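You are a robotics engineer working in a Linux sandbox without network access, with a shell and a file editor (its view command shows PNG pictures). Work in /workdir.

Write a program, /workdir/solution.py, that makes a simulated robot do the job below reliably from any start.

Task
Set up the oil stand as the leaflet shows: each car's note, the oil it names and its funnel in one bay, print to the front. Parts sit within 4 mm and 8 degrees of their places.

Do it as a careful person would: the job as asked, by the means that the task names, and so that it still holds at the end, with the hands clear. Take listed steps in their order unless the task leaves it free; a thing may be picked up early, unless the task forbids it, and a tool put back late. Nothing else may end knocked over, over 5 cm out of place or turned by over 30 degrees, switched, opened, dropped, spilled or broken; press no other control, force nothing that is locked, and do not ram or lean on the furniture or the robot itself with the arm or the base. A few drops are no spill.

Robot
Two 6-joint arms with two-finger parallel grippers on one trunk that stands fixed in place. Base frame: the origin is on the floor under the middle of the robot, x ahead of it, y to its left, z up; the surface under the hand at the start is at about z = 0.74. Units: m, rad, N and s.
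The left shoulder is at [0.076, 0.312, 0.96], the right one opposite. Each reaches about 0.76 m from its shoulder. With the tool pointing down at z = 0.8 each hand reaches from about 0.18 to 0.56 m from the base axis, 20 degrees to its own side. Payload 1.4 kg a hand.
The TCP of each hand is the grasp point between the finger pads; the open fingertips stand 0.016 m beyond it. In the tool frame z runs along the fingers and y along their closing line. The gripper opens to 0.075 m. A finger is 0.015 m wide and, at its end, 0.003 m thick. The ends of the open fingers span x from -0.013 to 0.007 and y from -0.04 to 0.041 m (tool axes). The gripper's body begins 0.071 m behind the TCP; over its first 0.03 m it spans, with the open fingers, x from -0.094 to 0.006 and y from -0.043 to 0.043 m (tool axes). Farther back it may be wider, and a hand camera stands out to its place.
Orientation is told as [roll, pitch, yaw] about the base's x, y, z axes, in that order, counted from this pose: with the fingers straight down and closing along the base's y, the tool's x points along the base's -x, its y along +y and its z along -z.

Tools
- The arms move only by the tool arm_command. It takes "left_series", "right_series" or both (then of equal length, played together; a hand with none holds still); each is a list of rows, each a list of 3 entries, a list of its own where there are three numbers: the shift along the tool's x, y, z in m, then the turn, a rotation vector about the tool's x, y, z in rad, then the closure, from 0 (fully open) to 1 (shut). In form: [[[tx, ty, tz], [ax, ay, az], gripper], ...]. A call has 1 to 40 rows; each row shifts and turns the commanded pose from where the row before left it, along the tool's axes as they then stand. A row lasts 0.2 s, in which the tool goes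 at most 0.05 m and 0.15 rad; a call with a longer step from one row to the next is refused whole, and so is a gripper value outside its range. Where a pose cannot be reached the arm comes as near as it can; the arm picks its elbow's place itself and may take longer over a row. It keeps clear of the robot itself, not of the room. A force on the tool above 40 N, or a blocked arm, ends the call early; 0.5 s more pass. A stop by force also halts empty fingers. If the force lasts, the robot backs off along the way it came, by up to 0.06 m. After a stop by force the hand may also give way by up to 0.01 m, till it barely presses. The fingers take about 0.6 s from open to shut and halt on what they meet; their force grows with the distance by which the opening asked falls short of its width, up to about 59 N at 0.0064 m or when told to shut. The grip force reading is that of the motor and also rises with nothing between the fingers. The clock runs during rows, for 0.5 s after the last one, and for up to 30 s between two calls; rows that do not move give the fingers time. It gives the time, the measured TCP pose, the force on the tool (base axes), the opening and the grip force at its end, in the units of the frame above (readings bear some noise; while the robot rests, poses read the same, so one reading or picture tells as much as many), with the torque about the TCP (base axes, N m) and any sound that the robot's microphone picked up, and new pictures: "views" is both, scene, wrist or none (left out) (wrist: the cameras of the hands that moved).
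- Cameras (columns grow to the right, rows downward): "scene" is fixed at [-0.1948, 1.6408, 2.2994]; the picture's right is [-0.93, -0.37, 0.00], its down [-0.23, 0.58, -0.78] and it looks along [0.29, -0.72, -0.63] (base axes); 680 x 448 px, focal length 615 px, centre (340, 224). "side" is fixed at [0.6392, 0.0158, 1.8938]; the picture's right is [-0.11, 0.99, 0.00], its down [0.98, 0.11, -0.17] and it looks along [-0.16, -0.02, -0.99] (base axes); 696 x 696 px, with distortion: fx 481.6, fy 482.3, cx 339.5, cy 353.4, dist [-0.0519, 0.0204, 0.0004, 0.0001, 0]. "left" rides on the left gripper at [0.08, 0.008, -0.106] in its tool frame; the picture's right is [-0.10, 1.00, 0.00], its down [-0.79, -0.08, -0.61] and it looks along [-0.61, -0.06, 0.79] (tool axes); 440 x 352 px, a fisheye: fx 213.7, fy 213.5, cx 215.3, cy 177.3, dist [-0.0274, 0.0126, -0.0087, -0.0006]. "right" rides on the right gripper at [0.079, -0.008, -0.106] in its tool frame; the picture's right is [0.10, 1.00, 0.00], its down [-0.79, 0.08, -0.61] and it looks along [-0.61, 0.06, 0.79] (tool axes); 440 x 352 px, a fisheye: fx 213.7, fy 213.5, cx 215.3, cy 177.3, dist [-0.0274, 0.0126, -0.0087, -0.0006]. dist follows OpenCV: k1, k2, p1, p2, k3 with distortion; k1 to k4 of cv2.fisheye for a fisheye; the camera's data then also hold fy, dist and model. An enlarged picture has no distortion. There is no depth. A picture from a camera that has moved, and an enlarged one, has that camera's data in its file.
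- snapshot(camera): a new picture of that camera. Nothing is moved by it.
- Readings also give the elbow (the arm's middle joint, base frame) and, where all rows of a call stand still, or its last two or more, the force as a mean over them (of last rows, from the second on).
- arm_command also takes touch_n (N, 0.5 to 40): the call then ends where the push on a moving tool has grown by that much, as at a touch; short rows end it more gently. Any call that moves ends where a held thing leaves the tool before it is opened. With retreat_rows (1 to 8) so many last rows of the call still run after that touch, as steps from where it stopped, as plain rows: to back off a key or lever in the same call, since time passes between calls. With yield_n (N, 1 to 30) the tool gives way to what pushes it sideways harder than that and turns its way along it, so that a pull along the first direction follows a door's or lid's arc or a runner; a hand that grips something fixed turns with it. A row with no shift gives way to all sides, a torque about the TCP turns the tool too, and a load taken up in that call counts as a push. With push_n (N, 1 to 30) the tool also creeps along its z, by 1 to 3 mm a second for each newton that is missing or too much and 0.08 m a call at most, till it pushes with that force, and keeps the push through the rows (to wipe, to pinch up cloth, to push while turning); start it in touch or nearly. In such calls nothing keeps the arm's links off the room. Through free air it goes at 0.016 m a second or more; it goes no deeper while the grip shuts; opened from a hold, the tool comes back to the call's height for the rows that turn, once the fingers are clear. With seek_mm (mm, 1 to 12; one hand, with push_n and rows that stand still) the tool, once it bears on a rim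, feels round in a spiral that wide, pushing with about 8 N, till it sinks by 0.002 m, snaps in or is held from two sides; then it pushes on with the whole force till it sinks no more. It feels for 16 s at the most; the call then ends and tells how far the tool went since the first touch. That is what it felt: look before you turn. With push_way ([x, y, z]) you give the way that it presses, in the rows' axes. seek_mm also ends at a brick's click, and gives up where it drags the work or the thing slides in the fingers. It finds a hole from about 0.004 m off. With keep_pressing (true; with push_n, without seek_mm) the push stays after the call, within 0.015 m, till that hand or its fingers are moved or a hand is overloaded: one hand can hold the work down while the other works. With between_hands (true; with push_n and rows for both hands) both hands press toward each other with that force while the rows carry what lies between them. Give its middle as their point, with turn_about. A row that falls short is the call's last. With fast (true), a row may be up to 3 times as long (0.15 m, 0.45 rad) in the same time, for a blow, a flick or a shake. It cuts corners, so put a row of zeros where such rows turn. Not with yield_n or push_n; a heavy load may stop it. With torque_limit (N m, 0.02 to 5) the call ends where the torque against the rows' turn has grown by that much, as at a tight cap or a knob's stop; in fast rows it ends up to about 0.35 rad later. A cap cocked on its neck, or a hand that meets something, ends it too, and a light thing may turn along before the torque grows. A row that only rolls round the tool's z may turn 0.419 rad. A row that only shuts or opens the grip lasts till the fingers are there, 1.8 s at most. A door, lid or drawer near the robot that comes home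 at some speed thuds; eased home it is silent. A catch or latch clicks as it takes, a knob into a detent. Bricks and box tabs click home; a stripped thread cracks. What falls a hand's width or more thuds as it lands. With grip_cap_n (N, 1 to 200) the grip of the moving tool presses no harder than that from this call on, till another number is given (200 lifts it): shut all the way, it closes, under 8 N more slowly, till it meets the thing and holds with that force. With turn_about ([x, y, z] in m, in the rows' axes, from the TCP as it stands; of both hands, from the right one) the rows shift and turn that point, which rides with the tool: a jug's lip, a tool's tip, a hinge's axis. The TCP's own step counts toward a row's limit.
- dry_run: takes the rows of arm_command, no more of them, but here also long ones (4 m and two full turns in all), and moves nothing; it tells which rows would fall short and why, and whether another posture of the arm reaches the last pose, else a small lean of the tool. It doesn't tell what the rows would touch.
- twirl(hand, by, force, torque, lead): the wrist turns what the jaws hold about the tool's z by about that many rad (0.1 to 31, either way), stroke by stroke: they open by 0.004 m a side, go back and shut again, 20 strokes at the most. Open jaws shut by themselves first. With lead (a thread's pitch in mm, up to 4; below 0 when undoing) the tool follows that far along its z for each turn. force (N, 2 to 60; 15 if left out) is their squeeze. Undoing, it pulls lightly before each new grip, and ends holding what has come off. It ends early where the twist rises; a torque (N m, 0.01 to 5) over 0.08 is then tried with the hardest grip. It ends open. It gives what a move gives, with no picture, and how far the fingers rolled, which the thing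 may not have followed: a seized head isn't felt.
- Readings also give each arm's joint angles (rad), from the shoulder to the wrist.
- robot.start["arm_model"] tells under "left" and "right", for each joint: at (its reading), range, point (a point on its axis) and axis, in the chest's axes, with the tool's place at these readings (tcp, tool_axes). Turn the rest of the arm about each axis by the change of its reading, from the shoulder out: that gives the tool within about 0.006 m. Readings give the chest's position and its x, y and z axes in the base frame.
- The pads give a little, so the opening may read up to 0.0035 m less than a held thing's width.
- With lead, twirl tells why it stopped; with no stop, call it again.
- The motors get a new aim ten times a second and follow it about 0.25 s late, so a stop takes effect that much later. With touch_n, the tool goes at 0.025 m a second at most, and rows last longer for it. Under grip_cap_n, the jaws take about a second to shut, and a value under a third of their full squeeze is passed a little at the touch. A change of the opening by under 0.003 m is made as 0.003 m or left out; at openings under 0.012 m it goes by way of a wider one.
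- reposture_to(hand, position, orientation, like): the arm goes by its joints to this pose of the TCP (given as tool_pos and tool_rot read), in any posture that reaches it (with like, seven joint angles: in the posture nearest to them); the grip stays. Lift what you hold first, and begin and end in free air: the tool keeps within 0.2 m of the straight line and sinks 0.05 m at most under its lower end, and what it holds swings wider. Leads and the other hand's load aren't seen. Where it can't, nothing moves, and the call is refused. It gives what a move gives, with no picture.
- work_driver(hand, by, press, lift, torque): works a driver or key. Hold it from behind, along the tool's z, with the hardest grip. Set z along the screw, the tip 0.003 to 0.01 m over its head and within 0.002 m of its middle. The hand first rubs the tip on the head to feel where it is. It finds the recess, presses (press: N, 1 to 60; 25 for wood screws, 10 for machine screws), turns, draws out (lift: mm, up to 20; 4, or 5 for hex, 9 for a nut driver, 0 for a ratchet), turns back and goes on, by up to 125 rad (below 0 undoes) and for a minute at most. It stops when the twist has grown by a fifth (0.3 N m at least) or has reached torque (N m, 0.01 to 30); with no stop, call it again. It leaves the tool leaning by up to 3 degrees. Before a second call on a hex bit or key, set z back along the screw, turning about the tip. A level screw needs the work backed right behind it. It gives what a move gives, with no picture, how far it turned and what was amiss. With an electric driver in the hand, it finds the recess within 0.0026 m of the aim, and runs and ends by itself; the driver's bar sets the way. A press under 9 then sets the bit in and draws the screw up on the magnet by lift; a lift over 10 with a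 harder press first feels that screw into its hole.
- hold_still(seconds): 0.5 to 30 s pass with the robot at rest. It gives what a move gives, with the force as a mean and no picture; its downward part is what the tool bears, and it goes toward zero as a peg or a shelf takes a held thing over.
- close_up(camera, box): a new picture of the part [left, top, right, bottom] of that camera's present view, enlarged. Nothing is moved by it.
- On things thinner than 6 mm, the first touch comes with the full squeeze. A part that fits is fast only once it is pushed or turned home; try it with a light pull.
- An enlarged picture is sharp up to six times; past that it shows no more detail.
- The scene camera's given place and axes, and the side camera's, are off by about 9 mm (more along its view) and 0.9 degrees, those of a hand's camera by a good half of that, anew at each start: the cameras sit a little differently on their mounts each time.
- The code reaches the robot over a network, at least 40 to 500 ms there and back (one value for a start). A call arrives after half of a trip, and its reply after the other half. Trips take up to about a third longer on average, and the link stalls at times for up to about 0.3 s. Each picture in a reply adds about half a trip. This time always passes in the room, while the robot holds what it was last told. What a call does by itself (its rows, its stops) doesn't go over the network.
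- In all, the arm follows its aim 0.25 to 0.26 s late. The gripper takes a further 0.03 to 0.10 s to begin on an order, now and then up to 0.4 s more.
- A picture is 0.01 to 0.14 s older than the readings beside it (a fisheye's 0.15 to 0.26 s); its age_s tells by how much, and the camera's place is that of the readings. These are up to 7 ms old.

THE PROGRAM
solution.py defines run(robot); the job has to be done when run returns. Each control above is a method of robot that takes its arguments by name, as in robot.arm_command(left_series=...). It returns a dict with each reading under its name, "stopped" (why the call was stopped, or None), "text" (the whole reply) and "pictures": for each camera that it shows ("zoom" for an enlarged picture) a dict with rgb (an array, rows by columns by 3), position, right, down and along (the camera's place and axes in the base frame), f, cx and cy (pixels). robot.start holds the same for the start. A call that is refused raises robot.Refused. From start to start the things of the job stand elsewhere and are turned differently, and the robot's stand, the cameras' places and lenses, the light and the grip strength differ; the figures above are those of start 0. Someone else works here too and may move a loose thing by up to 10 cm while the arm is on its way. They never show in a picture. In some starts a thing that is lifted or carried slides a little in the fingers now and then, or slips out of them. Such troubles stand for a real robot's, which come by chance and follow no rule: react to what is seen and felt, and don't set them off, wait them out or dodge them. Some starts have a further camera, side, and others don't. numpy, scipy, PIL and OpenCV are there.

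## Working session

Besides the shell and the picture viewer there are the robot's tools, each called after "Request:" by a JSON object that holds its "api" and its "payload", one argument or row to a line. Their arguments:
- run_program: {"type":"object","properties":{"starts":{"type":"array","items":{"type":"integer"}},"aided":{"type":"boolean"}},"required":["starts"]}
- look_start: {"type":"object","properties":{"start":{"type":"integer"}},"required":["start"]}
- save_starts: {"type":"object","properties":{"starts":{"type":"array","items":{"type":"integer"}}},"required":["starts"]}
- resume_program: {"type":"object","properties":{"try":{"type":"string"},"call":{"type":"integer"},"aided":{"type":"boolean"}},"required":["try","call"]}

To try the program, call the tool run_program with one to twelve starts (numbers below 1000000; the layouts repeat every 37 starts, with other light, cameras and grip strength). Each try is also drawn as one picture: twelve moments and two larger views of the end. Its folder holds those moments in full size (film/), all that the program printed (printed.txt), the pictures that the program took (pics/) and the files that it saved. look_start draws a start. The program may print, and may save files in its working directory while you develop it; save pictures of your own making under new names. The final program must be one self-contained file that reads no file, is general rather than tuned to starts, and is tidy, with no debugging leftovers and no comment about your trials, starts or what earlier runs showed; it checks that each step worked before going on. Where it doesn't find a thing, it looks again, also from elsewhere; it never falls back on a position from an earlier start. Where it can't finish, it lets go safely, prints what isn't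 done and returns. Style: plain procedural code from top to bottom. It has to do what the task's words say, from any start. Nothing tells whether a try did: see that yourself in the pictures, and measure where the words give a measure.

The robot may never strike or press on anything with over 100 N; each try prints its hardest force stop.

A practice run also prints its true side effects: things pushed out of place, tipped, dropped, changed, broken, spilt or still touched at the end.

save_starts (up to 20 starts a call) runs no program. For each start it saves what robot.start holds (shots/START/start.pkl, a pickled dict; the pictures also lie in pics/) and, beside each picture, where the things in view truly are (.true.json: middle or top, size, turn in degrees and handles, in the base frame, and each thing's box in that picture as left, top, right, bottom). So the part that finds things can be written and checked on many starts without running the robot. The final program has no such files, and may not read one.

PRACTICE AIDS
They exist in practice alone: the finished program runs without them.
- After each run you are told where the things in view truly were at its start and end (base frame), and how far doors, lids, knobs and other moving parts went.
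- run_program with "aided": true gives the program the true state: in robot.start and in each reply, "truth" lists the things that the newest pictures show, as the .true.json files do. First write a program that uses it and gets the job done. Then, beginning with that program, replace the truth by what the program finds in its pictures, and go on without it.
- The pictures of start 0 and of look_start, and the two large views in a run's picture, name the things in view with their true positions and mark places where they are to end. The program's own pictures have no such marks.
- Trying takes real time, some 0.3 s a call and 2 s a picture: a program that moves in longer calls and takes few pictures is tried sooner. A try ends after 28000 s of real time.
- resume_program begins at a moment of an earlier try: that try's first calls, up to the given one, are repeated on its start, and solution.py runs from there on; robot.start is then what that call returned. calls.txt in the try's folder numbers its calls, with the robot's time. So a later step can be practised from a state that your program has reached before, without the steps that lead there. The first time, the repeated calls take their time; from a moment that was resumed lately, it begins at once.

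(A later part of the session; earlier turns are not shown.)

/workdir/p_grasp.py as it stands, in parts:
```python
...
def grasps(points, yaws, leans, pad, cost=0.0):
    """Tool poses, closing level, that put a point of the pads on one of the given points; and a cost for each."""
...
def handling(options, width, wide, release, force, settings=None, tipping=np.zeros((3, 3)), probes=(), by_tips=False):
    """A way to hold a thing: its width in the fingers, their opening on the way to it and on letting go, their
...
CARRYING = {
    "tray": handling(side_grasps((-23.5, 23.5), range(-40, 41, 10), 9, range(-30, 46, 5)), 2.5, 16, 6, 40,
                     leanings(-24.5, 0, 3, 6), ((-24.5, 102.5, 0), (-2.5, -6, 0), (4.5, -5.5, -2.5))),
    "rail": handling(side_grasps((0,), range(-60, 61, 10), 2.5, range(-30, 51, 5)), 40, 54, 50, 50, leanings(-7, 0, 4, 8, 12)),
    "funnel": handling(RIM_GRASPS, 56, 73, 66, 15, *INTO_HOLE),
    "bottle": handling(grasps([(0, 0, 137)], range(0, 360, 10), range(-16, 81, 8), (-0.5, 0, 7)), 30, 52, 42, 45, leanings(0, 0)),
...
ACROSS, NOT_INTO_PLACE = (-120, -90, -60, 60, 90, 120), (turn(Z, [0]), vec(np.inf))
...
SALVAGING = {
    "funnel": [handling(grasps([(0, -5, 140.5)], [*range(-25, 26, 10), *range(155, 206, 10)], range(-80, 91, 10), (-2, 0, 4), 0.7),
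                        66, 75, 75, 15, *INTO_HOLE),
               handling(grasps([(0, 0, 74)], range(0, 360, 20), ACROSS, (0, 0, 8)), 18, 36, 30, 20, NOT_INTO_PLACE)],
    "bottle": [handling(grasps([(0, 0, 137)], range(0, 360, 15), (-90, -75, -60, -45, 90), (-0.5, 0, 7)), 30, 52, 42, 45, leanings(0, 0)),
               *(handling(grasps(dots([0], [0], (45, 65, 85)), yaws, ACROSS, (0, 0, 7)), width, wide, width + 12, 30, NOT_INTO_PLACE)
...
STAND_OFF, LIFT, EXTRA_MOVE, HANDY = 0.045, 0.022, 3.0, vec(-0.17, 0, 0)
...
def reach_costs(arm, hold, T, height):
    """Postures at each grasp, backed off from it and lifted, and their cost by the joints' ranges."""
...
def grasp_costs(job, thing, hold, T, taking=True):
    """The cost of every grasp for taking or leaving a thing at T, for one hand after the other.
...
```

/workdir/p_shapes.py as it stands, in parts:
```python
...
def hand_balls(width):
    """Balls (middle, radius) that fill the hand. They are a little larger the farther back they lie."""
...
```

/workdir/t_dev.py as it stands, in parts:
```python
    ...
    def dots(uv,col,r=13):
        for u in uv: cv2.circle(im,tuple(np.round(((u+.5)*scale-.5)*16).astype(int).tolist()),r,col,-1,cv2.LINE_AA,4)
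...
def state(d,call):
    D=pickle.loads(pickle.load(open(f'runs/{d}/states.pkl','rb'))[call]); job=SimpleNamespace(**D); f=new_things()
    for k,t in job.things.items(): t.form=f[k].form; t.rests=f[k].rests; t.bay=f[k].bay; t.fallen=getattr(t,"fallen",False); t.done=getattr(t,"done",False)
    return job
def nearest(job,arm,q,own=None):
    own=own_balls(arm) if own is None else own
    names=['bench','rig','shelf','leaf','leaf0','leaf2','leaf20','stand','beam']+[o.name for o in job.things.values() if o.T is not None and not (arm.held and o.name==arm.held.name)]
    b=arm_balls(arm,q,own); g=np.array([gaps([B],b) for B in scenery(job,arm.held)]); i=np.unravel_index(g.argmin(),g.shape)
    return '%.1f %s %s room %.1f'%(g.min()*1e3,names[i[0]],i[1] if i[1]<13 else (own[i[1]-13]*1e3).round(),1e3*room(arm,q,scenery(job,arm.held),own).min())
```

```bash
cd /workdir && cat > t25.py <<'EOF'
for d,c,nm in (('037_start104',404,'green bottle'),('037_start100',579,'blue bottle')):
    job=state(d,c); job.searching=False; t=job.things[nm]; print(nm,cen(t,t.T),'axis',t.T[:3,2],'x',t.T[:3,0],job.trunk[:3,3])
    ways=[CARRYING['bottle'],*SALVAGING['bottle']]
    ways+=[handling(grasps(dots([0],[0],(25,45,65,85)),yaws,[s*l for s in(-1,1) for l in range(30,151,15)],(0,0,7)),w,wide,w+12,30,NOT_INTO_PLACE) for yaws,w,wide in (((0,180),58,75),((90,270),42,62))]
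    ways+=[handling(grasps([(0,0,137)],range(0,360,15),(-150,-135,-120,-105,105,120,135,150),(-.5,0,7)),30,52,42,45,NOT_INTO_PLACE)]
    for h in ways:
        g=grasp_costs(job,t,h,t.T)
        print(' w%.0f n %d'%(h.width*1e3,len(h.grasps)),[np.isfinite(reach_costs(a,h,t.T,LIFT)[1]).sum() for a in job.arms.values()],np.isfinite(g).sum(),g.min())
        for a in job.arms.values():
            q,c=reach_costs(a,h,t.T,LIFT)
            for k in np.flatnonzero(np.isfinite(c))[:3]: print('      ',a.hand,(t.T@h.grasps[k])[:3,2],nearest(job,a,q[0,k],hand_balls(h.wide)))
EOF
./mk t25.py | cut -c1-150
```

```text
green bottle [ 126.9 -140.3   29.5] axis [ 0.42  0.91 -0.01] x [-0.91  0.42 -0.03] [-0.48 -0.1  -0.74]
 w30 n 468 [np.int64(9), np.int64(0)] 0 inf
       left [ 0.78 -0.55 -0.31] -54.6 grey bottle 7 room -54.6
       left [ 0.63 -0.63 -0.45] -37.2 grey bottle 5 room -37.2
       left [ 0.72 -0.52 -0.47] -45.4 grey bottle 7 room -45.4
 w30 n 120 [np.int64(19), np.int64(0)] 0 inf
       left [ 0.88 -0.41 -0.23] -38.2 stand 9 room -38.2
       left [ 0.75 -0.63 -0.22] -56.0 blue bottle 9 room -56.0
       left [ 0.56 -0.81 -0.2 ] -39.0 stand 9 room -39.0
 w58 n 36 [np.int64(0), np.int64(0)] 0 inf
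 w42 n 36 [np.int64(0), np.int64(2)] 0 inf
       right [ 0.23  0.44 -0.87] -2.6 funnel rail [-43.  44. -56.  17.] room -2.6
       right [ 0.23  0.44 -0.87] 1.4 funnel rail [-43.  44. -56.  17.] room 1.4
 w58 n 144 [np.int64(0), np.int64(0)] 0 inf
 w42 n 144 [np.int64(0), np.int64(7)] 1 0.8896931304696097
       right [ 0.23  0.44 -0.87] -2.3 funnel rail [-81.  44. -56.  17.] room -2.3
       right [ 0.31  0.63 -0.71] 5.2 funnel rail [-81.  44. -56.  17.] room 5.2
       right [ 0.23  0.44 -0.87] -2.6 funnel rail [-43.  44. -56.  17.] room -2.6
 w30 n 192 [np.int64(13), np.int64(13)] 0 inf
       left [ 0.88 -0.12 -0.46] -29.6 stand [ -44.    0. -105.   36.] room -29.6
       left [ 0.78  0.19 -0.6 ] -28.0 funnel rail [  28.    0. -120.   22.] room -28.0
       left [ 0.75 -0.06 -0.66] -40.6 funnel rail [ -44.    0. -135.   36.] room -40.6
       right [ 0.96 -0.16 -0.22] -53.1 blue bottle 10 room -53.1
       right [ 0.97  0.1  -0.2 ] -36.8 stand 9 room -36.8
       right [ 0.92  0.36 -0.17] -41.5 stand 9 room -41.5
blue bottle [ 58.6 159.4  34.5] axis [ 0.96  0.28 -0.09] x [ 0.29 -0.94  0.16] [-0.48 -0.   -0.73]
 w30 n 468 [np.int64(0), np.int64(0)] 0 inf
 w30 n 120 [np.int64(0), np.int64(0)] 0 inf
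 w58 n 36 [np.int64(0), np.int64(0)] 0 inf
 w42 n 36 [np.int64(4), np.int64(0)] 0 inf
       left [-0.04 -0.18 -0.98] -17.7 stand [ -6. -44. -56.  17.] room -17.7
       left [ 0.45 -0.02 -0.89] -19.7 funnel rail [-43. -44. -56.  17.] room -19.7
       left [ 0.45 -0.02 -0.89] -15.6 stand [ -6. -44. -56.  17.] room -15.6
 w58 n 144 [np.int64(0), np.int64(0)] 0 inf
 w42 n 144 [np.int64(18), np.int64(3)] 0 inf
       left [-0.04 -0.18 -0.98] -18.7 stand [-24. -44. -56.  17.] room -18.7
       left [ 0.21 -0.1  -0.97] -20.6 funnel rail [-43. -44. -56.  17.] room -20.6
       left [ 0.45 -0.02 -0.89] -18.5 funnel rail [-43. -44. -56.  17.] room -18.5
       right [ 0.81  0.15 -0.57] -22.4 grey bottle [ -6. -44. -56.  17.] room -22.4
       right [ 0.81  0.15 -0.57] -17.1 grey bottle [ -6. -44. -56.  17.] room -17.1
       right [ 0.81  0.15 -0.57] -19.5 funnel rail [-43. -44. -56.  17.] room -19.5
 w30 n 192 [np.int64(29), np.int64(2)] 4 0.5624652386293175
       left [ 0.47 -0.8  -0.36] -2.9 bench [ -6.  39. -56.  17.] room -2.9
       left [ 0.68 -0.65 -0.35] -15.9 orange note [  82.    0. -112.   25.] room -15.9
       left [ 0.84 -0.44 -0.31] -19.4 blue bottle [  82.    0. -112.   25.] room -19.4
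       right [ 0.69  0.61 -0.39] -40.3 orange funnel 12 room -40.3
       right [ 0.68  0.67 -0.28] -32.0 funnel rail 11 room -32.0
```

```bash
cd /workdir && wc -l p_*.py && cat mk && cat p_job.py
```

```text
   104 p_calib.py
   349 p_find.py
   131 p_geom.py
   329 p_grasp.py
   307 p_job.py
   187 p_move.py
   185 p_plan.py
   249 p_shapes.py
   176 p_vision.py
  2017 total
#!/bin/bash
cd /workdir
parts=$(ls -U p_geom.py p_shapes.py p_vision.py p_calib.py p_plan.py p_move.py p_find.py p_grasp.py p_job.py 2>/dev/null)
if [ "$1" = sol ]; then shift; cat $parts "$@" > solution.py; python -m py_compile solution.py
else t=$1; shift; cat $parts t_dev.py $t > t_run_$$.py; OMP_NUM_THREADS=1 OPENBLAS_NUM_THREADS=1 python t_run_$$.py "$@"; rm t_run_$$.py; fi


# ---------------------------------------------------------------- picking and placing


def grip(job, arm, width, **options):
    arm.closure = float(np.clip(1 - width / OPENING, 0, 1))
    send(job, arm, [arm.aim], **options)


def holds(arm, hold):
    return arm.closure == 1 and (hold.width == 0 or max(hold.width - 0.006, 0.0003) < arm.width < hold.width + 0.004)


def take_hold(job, move):
    """Go to a thing, see that it is still there, and shut the fingers on it."""
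    thing, arm, hold = move.thing, move.arm, move.hold
    park(job, other_arm(job, arm))
    grip(job, arm, hold.wide)
    travel(job, arm, joints_for(arm, thing.T @ move.grasp @ shift(-STAND_OFF * Z))[0])
    pics = [look(job, arm)]
    found = measure(job, thing, pics, thing.T)
    T, clear = facing(job, thing, pics, found.T)
    if thing.kind not in ("tray", "rail") and clear > CLEAR and apart(T, found.T)[1] > 0.1:
        found = measure(job, thing, pics, T)
    note("pre-grasp", thing, found)
    far, angle = apart(found.T @ move.grasp, thing.T @ move.grasp)
    found_again = any(last.unseen and has_stayed(thing, last.origin) for last in thing.setbacks[-1:])
    if found.match > SURE / 2 and far < 0.008 and angle < 0.2:
        thing.T = move.origin = found.T
    elif found.match > SURE or not found_again:
        move.unseen = True
        raise Setback(f"the {thing.name} is not where it was")
    tool = thing.T @ move.grasp
    near = tool @ shift(-0.02 * Z)
    settle(job, arm, near, tool[:3, 2], near[None, :3, 3], 0.0015)
    deeper = 0.003 * hold.by_tips * np.sign(move.grasp[0, 2]) * thing.T[:3, 0]
    glide(job, arm, shift(deeper) @ tool, touching=hold.by_tips)
    grip(job, arm, 0, grip_cap_n=hold.force)
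    note("gripped", thing, None, arm, tool)
    if not holds(arm, hold):
        raise Setback(f"the fingers missed the {thing.name}")
    arm.held, thing.in_hand = thing, shift((inv(tool_at(arm, arm.q)) @ tool)[:3, 3] * (1, 0, 1)) @ inv(move.grasp)


def watch(job, arm):
    """A picture of the held thing from the other hand, in a list, if that can get a view of it."""
    thing, other = arm.held, other_arm(job, arm)
    points, toward = apply(thing.T, thing.form["skin"][::3]), -1.5 * thing.T[:3, 0] * (thing.kind == "note")
    pics = look_at(job, other, points, [], thing, toward) if is_parked(other) else [look(job, other)]
    return [blot(pic, [apply(arm.pic.tool, hull) for hull in hand_hulls(arm.width)], 5) for pic in pics]


def check_hold(arm, hold):
    if not holds(arm, hold):
        raise Setback(f"the {arm.held.name} has slipped from the fingers")


def look_in_hand(job, arm, hold):
    """See how the held thing sits in the fingers.

    The other hand looks too where the thing has slid, and at an upright note, whose slant the holding hand cannot see."""
    thing, pics = arm.held, [look(job, arm)]
    check_hold(arm, hold)
    found = first_good(thing, fits_in_hand(job, thing, pics, arm.pic.tool, hold))
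    note("in hand", thing, found, arm)
    slid = np.linalg.norm(apply(found.T - thing.T, thing.form["skin"]), axis=1).max() > 0.007
    if slid or found.match < SURE / 1.5 or thing.kind == "note" and thing.T[2, 2] > 0.7 or not is_parked(other_arm(job, arm)):
        pics += watch(job, arm)
        found = first_good(thing, fits_in_hand(job, thing, pics, arm.pic.tool, hold))
        note("watched", thing, found, arm)
    if found.match > SURE / 1.5 and (len(pics) == 2 or hold is not CARRYING["note"]):
        thing.T, thing.in_hand = found.T, inv(arm.pic.tool) @ found.T


def lower(job, arm, hold, tool, rim):
    """Let the held thing down past a rim, which is so high over its goal, and tell whether it went.

    If it meets the rim, it is rubbed about there, or lifted and tried beside."""
    depth = min(0.3 * rim, 0.006)
    over, on, under = (shift((rim + k * depth) * Z) @ tool for k in (1, -1, -2.3))
    zigzag = vec((0.7, 0, 0), (-1, 0, 0), (1, 0.7, 0), (-1, 0.7, 0), (1, -0.7, 0), (-1, -0.7, 0), (0, 0, 0))
    probing = [(0.2, [over, *(shift(probe) @ [over, under])]) for probe in hold.probes]
    rubbing = [(0.15, [on, *(shift(k * depth * zigzag) @ on), under]) for k in (1.1, 1.6)]
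    for pace, stops in [(0.2, [under]), *(probing or rubbing)]:
        glide(job, arm, *stops, pace=pace, touching=True)
        note("down %d" % len(stops), arm.held, None, arm, tool)
        if (tool_at(arm, arm.q) - tool)[2, 3] < rim - depth:
            return True
    return False


def hold_over(job, arm, hold, T, target):
    """Bring the held thing to rest at a pose over its target, by what the camera sees."""
    thing, skin = arm.held, arm.held.form["skin"]
    for _ in range(2):
        look_in_hand(job, arm, hold)
        if room(arm, nearest_joints(arm, target @ inv(thing.in_hand)), scenery(job, thing), hand_balls(arm.width)).min() < -0.006:
            raise Setback(f"the {thing.name} sits so in the fingers that they have no room")
        settle(job, arm, T @ inv(thing.in_hand), -Z, apply(T, skin[skin[:, 2] < 0.001]), 0.001)
        note("hover", thing, None, arm, T @ inv(thing.in_hand))
    if apart(thing.T, T)[0] > 0.012:
        raise Setback(f"the {arm.hand} arm does not get the {thing.name} over its place")


def is_down(thing, target, rim):
    miss = middle_of(thing, thing.T) - middle_of(thing, target)
    tight = rim > 0 and thing.kind != "funnel"
    return miss[2] < (SAFE_FALL[thing.kind] if rim else 0.005) and np.hypot(*miss[:2]) < 0.012 and not (tight and np.hypot(*(thing.T - target)[:2, 3]) > 0.006)


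def place(job, arm, hold, target):
    """Set the held thing down, and see that it is down.

    Into a tight place it goes with one corner first, which is then drawn to the walls."""
    thing, rim, side = arm.held, sunk(arm.held, target), SIDE[arm.hand] * np.sign(target[0, 0])
    corner, tilt, inward = hold.tipping * (rim > 0) * vec((1, side, 1), (side, 1, 1), (1, side, 1))
    tipped, inward = target @ shift(corner) @ spin(tilt) @ shift(-corner), target[:3, :3].round() @ inward
    entry, pressed = shift(inward * (1, 1, 0)) @ tipped, shift(inward * (-1.2, -1.2, 1))
    way = [shift(inward) @ tipped, pressed @ tipped, pressed @ target] if inward.any() else []
    above = shift(clear_height(thing, hold, target) * Z) @ target
    park(job, other_arm(job, arm))
    travel(job, arm, nearest_joints(arm, above @ inv(thing.in_hand)))
    for _ in range(3):
        hold_over(job, arm, hold, shift((rim + 0.008) * Z) @ entry, target)
        hand = inv(thing.in_hand)
        if rim < 0.008 or lower(job, arm, hold, entry @ hand, rim):
            glide(job, arm, *([*way, shift(-0.002 * Z) @ target] @ hand), pace=0.22, touching=True)
            note("bottom", thing, None, arm, target @ hand)
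            look_in_hand(job, arm, hold)
            if is_down(thing, target, rim):
                return
        glide(job, arm, shift(clear_height(thing, hold, target) * Z) @ tool_at(arm, arm.q))
    raise Setback(f"the {thing.name} does not go into its place")


def let_go(job, arm, hold, target=None):
    """Leave the weight to the support, open the fingers and draw them back."""
    tool = tool_at(arm, arm.q)
    if arm.held:
        arm.held.T, arm.held = tool @ arm.held.in_hand if in_stand(arm.held, target) else target, None
    glide(job, arm, tool, touching=True)
    grip(job, arm, max(hold.release, arm.width + hold.release - hold.width) if arm.closure == 1 else arm.width)
    glide(job, arm, tool @ shift(-STAND_OFF * Z))


def read_note(job, arm, hold):
    """Show the print of a note that lay on its face to the other hand, to tell its head from its foot."""
    thing, other = arm.held, other_arm(job, arm)
    poses, costs = poses_in_air(job, arm)
    costs += 4 * poses[:, :3, 0] @ unit(2 * Z + SIDE[other.hand] * Y)
    travel(job, arm, joints_for(arm, poses[costs.argmin()] @ inv(thing.in_hand))[0])
    look_in_hand(job, arm, hold)
    pics = []
    while len(pics) < 3 and abs(print_votes(job, thing, pics, thing.T)) < 0.8:
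        park(job, other)
        pics += watch(job, arm) or [arm.pic]
    print('READ', len(pics), mmdeg(inv(thing.T) @ righted(job, thing, pics, thing.T)), print_votes(job, thing, pics, thing.T), true_of(thing))
    thing.T = righted(job, thing, pics, thing.T)
    thing.in_hand = inv(arm.pic.tool) @ thing.T
    park(job, other)


def pass_over(job, giver, pinch):
    """Hold a note up for the other hand, which takes it by its faces. The job's move is then that hand's."""
    if giver.held.in_hand[2, 0] < 0:
        read_note(job, giver, pinch)
    move = plan_passing(job, giver)
    show(move)
    if not np.isfinite(move.cost):
        raise Setback(f"the {move.thing.name} cannot be passed to the other hand")
    travel(job, giver, joints_for(giver, move.origin @ inv(move.thing.in_hand))[0])
    look_in_hand(job, giver, pinch)
    try:
        take_hold(job, move)
    except Setback:
        if apart(tool_at(move.arm, move.arm.q), move.thing.T @ move.grasp)[0] < STAND_OFF:
            let_go(job, move.arm, move.hold)
        raise
    job.move, giver.held = move, None
    let_go(job, giver, pinch)


def carry_out(job):
    move = job.move
    thing, arm, hold = move.thing, move.arm, move.hold
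    take_hold(job, move)
    if hold is DRAGGING:
        glide(job, arm, move.target @ move.grasp, touching=True)
    elif hold is TWISTING:
        glide(job, arm, shift(0.005 * Z) @ move.target @ inv(thing.in_hand))
        look_in_hand(job, arm, hold)
        for height in (0.005, -0.002):
            glide(job, arm, shift(height * Z) @ move.target @ inv(thing.in_hand), touching=height < 0)
        note("bottom", thing, None, arm, move.target @ inv(thing.in_hand))
    else:
        glide(job, arm, shift(clear_height(thing, hold, thing.T) * Z) @ thing.T @ inv(thing.in_hand))
        check_hold(arm, hold)
        if hold is PINCHING and sunk(thing, move.target):
            pass_over(job, arm, hold)
        place(job, job.move.arm, job.move.hold, job.move.target)
    let_go(job, job.move.arm, job.move.hold, job.move.target)
    find(job, thing, [look(job, a) for a in job.arms.values() if not is_parked(a)])


def put_back(job):
    """Put down what is still held, where it came from if that can be, and get the hand free."""
    thing, arm, hold, target, tried = job.move.thing, job.move.arm, job.move.hold, job.move.origin, []
    send(job, arm, [arm.aim])
    while arm.held and holds(arm, hold) and hold.settings and len(tried) < 3:
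        try:
            tried.append(target := resting_place(job, arm, hold, job.move.origin, tried))
            glide(job, arm, shift(LIFT * Z) @ tool_at(arm, arm.q))
            place(job, arm, hold, target)
            break
        except Setback as setback:
            print(setback)
    if arm.held and not holds(arm, hold):
        arm.held, thing.fallen = None, True
    if arm.closure == 1:
        let_go(job, arm, hold, target)


def recover(job):
    put_back(job)
    find(job, job.move.thing, [look(job, job.move.arm)])


def is_set(part):
    """Whether a part is down in its seat, which then leaves it no more play than is allowed, and faces the right way."""
    if part.T is None:
        return False
    move = middle_of(part, part.T) - middle_of(part, part.goal)
    angles = np.degrees(rotvec(part.T @ inv(part.goal)))
    height, limits = {"tray": (0.0018, (5, 5, 6)), "rail": (0.004, (8, 8, 15)), "funnel": (0.005, (9, 9, 5.5 if part.done else 3.5)),
                      "bottle": (0.004, (8, 8, 15)), "note": (0.004, (7, 18, 15))}[part.kind]
    return np.linalg.norm(move[:2]) < 0.006 and move[2] < height and (np.abs(angles) < limits).all()


def set_part(job, part):
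    """Make one move after the other until a part is seen in its place."""
    for _ in range(16):
        part.done = is_set(part)
        if part.done:
            part.T, part.fallen = part.goal if part.kind in UPRIGHT else part.T, False
            return
        job.move = next_move(job, part)
        show(job.move)
        if not np.isfinite(job.move.cost):
            break
        try:
            carry_out(job)
        except Setback as setback:
            print(setback)
            job.move.thing.setbacks.append(job.move)
            insist(recover, job)
    raise Setback(f"the {part.name} could not be set")


def all_still_set(job, parts):
    """Look over the stand with both hands, and find in these pictures the parts that a touch could have moved."""
    loose = [part for part in parts if part.kind not in ("tray", "rail")]
    points, pics = np.vstack([apply(part.T, part.form["marks"][::6, :3]) for part in loose]), []
    for arm in job.arms.values():
        pics += look_at(job, arm, points, pics, toward=unit(2 * Z - X))
    for part in loose:
        find(job, part, pics)
    return all(is_set(part) for part in parts)


def new_job(robot):
    return SimpleNamespace(robot=robot, arms={hand: new_arm(robot.start, hand) for hand in SIDE}, things=new_things(),
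                           searching=True, trunk=shift(-AHEAD), move=None)


def set_all(job, parts):
    """Set the parts in their order, and see at the end that they all still are."""
    for part in parts:
        set_part(job, part)
    if not all_still_set(job, parts):
        raise Setback("a part has left its place")


def withdraw(job, arm):
    """Put down what the hand still holds, and take it clear of the bench."""
    if arm.held:
        put_back(job)
    if arm.sightings:
        park(job, arm)


def run(robot):
    job = new_job(robot)
    parts = [thing for thing in job.things.values() if thing.goal is not None]
    try:
        find_all(job)
        for last in ("green funnel", "green note"):
            insist(set_all, job, parts[:list(job.things).index(last) + 1])
    except Setback as setback:
        print(setback)
    for arm in job.arms.values():
        try:
            insist(withdraw, job, arm)
        except Setback as setback:
            print(f"Not done: the {arm.hand} hand is not clear: {setback}")
    missing = [part.name for part in parts if not is_set(part)]
    print("Not done: " + ", ".join(missing) if missing else "The oil stand is set up.")
```

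```bash
cd /workdir && cat p_move.py
```

```text
# ---------------------------------------------------------------- moving and looking

PLAY, STIFFNESS = np.radians((0.2, 0.3, 0.2, 0.12, 0.22, 0.2)), vec(80, 80, 80, 10, 10, 10)
WEIGHT = {"tray": 1.6, "rail": 1.3, "funnel": 0.2, "bottle": 2.6, "note": 0.1}


class Setback(Exception):
    """A step did not work."""


def insist(action, *arguments):
    """Do something, and after a setback once or twice more."""
    for _ in range(2):
        try:
            return action(*arguments)
        except Setback as setback:
            print(setback)
    return action(*arguments)


def aimed_joints(arm):
    return inverse(arm.hand, arm.aim)[0]


def timed(arm, q, pace):
    """Tool poses, one for each row, along a close chain of postures, starting and ending gently."""
    T = forward(arm.hand, q)
    far, angle = apart(T[:-1], T[1:])
    length = np.r_[0, np.cumsum(np.maximum.reduce([far / 0.045, angle / 0.14, np.abs(np.diff(q, axis=0)).max(1) / 0.16]))]
    t = np.linspace(0, 1, int(1.5 * length[-1] / pace) + 3)[1:]
    return forward(arm.hand, np.array([np.interp(t * t * (3 - 2 * t) * length[-1], length, joint) for joint in q.T]).T)


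def send(job, arm, poses, **options):
    """Command the tool through these poses, as the robot reckons them. It takes rows to four decimals."""
    for i in range(0, len(poses), 40):
        aim, rows = arm.aim, []
        for T in poses[i:i + 40]:
            d = unstep(inv(aim) @ T).round(4)
            aim = aim @ step(d)
            rows.append([d[:3].tolist(), d[3:].tolist(), arm.closure])
        try:
            reply = job.robot.arm_command(**{arm.hand + "_series": rows}, **options)
        except job.robot.Refused as refusal:
            raise Setback(f"the {arm.hand} arm refused a move: {refusal}") from refusal
        arm.aim, arm.q, arm.width = aim, read_joints(reply, arm.hand), reply[arm.hand + "_gripper_width"]
        if arm.held:
            arm.held.T = tool_at(arm, arm.q) @ arm.held.in_hand
        if reply["stopped"] or "out of reach" in reply["text"]:
            arm.aim = read_pose(reply, arm.hand)
            raise Setback(f"the {arm.hand} arm ended early: {reply['stopped'] or 'out of reach'}")
    return reply


def give(arm, q):
    """How far the joints give under the held thing's weight."""
    if not arm.held:
        return 0.0
    frames = joint_frames(arm.hand, q + arm.model[6:12])
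    middle = middle_of(arm.held, frames[6] @ arm.held.in_hand)
    levers = [np.cross(F[:, :3, axis], middle - F[:, :3, 3])[:, 2] for F, axis in zip(frames, (2, 1, 1, 1, 0, 2))]
    return -WEIGHT[arm.held.kind] * np.array(levers).T / STIFFNESS


def follow(job, arm, chains, pace, touching=False):
    """Go along close chains of postures. Each joint is led by its load, its friction's play and the sag seen so far."""
    aim, poses = aimed_joints(arm), []
    for chain in chains:
        lead = arm.sag - give(arm, chain) + PLAY * np.clip(np.gradient(chain, axis=0) * len(chain) / 0.002, -1, 1)
        aims = np.vstack([aim, np.clip(chain + lead, LOW, HIGH)[1:]])
        poses.append(timed(arm, aims, pace))
        aim = aims[-1]
    send(job, arm, np.concatenate(poses))
    if not touching:
        arm.sag = np.clip(arm.sag + 0.7 * (chain[-1] - arm.q + aim - (chain + lead)[-1]), -0.06, 0.06)


def swing(job, arm, postures):
    """Go straight by the joints from one posture to the next."""
    follow(job, arm, [between(a, b) for a, b in zip([arm.q, *postures], postures)], 0.6 if arm.held else 1.0)
    arm.bias = np.eye(4)


def travel(job, arm, goal):
    """Go to a posture by a free route."""
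    postures = route(job, arm, goal)
    if postures is None:
        raise Setback(f"no free way for the {arm.hand} arm")
    swing(job, arm, postures)


def parked_joints(arm):
    return vec(0.95 * SIDE[arm.hand], -0.2, 1.75, 1.4, 0, 0)


def is_parked(arm):
    return np.abs(arm.q - parked_joints(arm)).max() < 0.05


def park(job, arm):
    if not is_parked(arm) and not arm.held:
        travel(job, arm, parked_joints(arm))


def nearest_joints(arm, T):
    """Readings for tool poses. Where a joint is at its end, the foot of the held thing is still kept in its place."""
    foot, aim = arm.held.in_hand if arm.held else np.eye(4), T
    for _ in range(4):
        q = np.clip(joints_for(arm, aim)[0], LOW + 0.015, HIGH - 0.015)
        aim = shift((T @ foot - tool_at(arm, q) @ foot)[..., :3, 3]) @ aim
    return q


def glide(job, arm, *stops, pace=0.35, touching=False):
    """Go in straight lines through true poses of the tool."""
    chains, t = [], np.linspace(0, 1, 12)[:, None]
    for here, stop in zip([tool_at(arm, arm.q), *stops], stops):
        turning = (here @ spin(t * rotvec(inv(here) @ stop)))[:, :3, :3]
        chains.append(nearest_joints(arm, pose(turning, here[:3, 3] * (1 - t) + stop[:3, 3] * t)))
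    follow(job, arm, chains, pace, touching)


def settle(job, arm, tool, way, points, tolerance):
    """Bring the tool to rest at a true pose, as judged at some points that belong to it.

    Each try comes in along the same way, so that the joints' friction acts alike in all of them."""
    goal = nearest_joints(arm, tool)
    back = nearest_joints(arm, shift(-0.008 * way) @ tool) - goal
    back += PLAY * np.sign(back)
    for _ in range(4):
        follow(job, arm, [between(arm.q, goal + back), between(goal + back, goal)], 0.35)
        miss = apply(tool_at(arm, arm.q) @ inv(tool_at(arm, goal)), points) - points
        if np.linalg.norm(miss * (1, 1, 0.5), axis=1).max() < tolerance:
            break


def look(job, arm):
    """Take a picture with the hand's camera, and learn from it where the hand truly is."""
    pic = new_picture(send(job, arm, [arm.aim], views="wrist")["pictures"][arm.hand])
    pic.hand, pic.q, pic.seen = arm.hand, arm.q, None
    place_picture(arm, pic, modelled(arm.hand, arm.model, arm.q))
    if len(arm.mounts) < 4 and not arm.held:
        fit_mount(arm, pic)
        place_picture(arm, pic, pic.tool)
    arm.pic = pic = blot(pic, [apply(pic.tool, points) for points in hand_hulls(arm.width)])
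    sight_stand(arm, pic, bodies_of(job))
    job.trunk = trunk_pose(job)
    place_picture(arm, pic, best_tool(arm, pic))
    arm.bias = pic.tool @ inv(modelled(arm.hand, arm.model, arm.q))
    if arm.held:
        arm.held.T = pic.tool @ arm.held.in_hand
    return pic


def look_at(job, arm, points, earlier, thing=None, toward=0 * Z):
    """Take a picture of the points, which may lie on a thing, from a new side. Gives a list of it, or an empty one."""
    other = other_arm(job, arm)
    try:
        park(job, other)
        for q in viewpoints(job, arm, points, scenery(job, thing) + [arm_body(other)], earlier, toward)[:5]:
            postures = route(job, arm, q)
            if postures:
                swing(job, arm, postures)
                return [look(job, arm)]
    except Setback as setback:
        print(setback)
    return []


def rise(job, arm):
    """From wherever the hand starts, go up clear of the bench and out to its side."""
    above, slack = inverse(arm.hand, shift(max(1.0 - arm.aim[2, 3], 0) * Z) @ arm.aim)
    swing(job, arm, [above if slack > 0 else arm.q - vec(0, 0.45, 0, 0, 0, 0), parked_joints(arm)])


def find_stand(job, arm):
    """Look ahead, and then to either side, until the hand's camera has seen the stand and the fingers."""
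    side = SIDE[arm.hand]
    for x, y, lean in ((0.33, 0.1, 0.15), (0.3, 0.2, 0.3), (0.36, 0.0, 0.2), (0.27, 0.08, 0.0)):
        view = shift(vec(x, y * side, 1.02)) @ turn(Z, -0.3 * side) @ turn(Y, -lean - 0.15) @ pose(DOWN)
        swing(job, arm, [inverse(arm.hand, view)[0]])
        pic = look(job, arm)
        if arm.sightings and arm.mounts:
            return pic
    raise Setback(f"the {arm.hand} hand does not find the stand")
```

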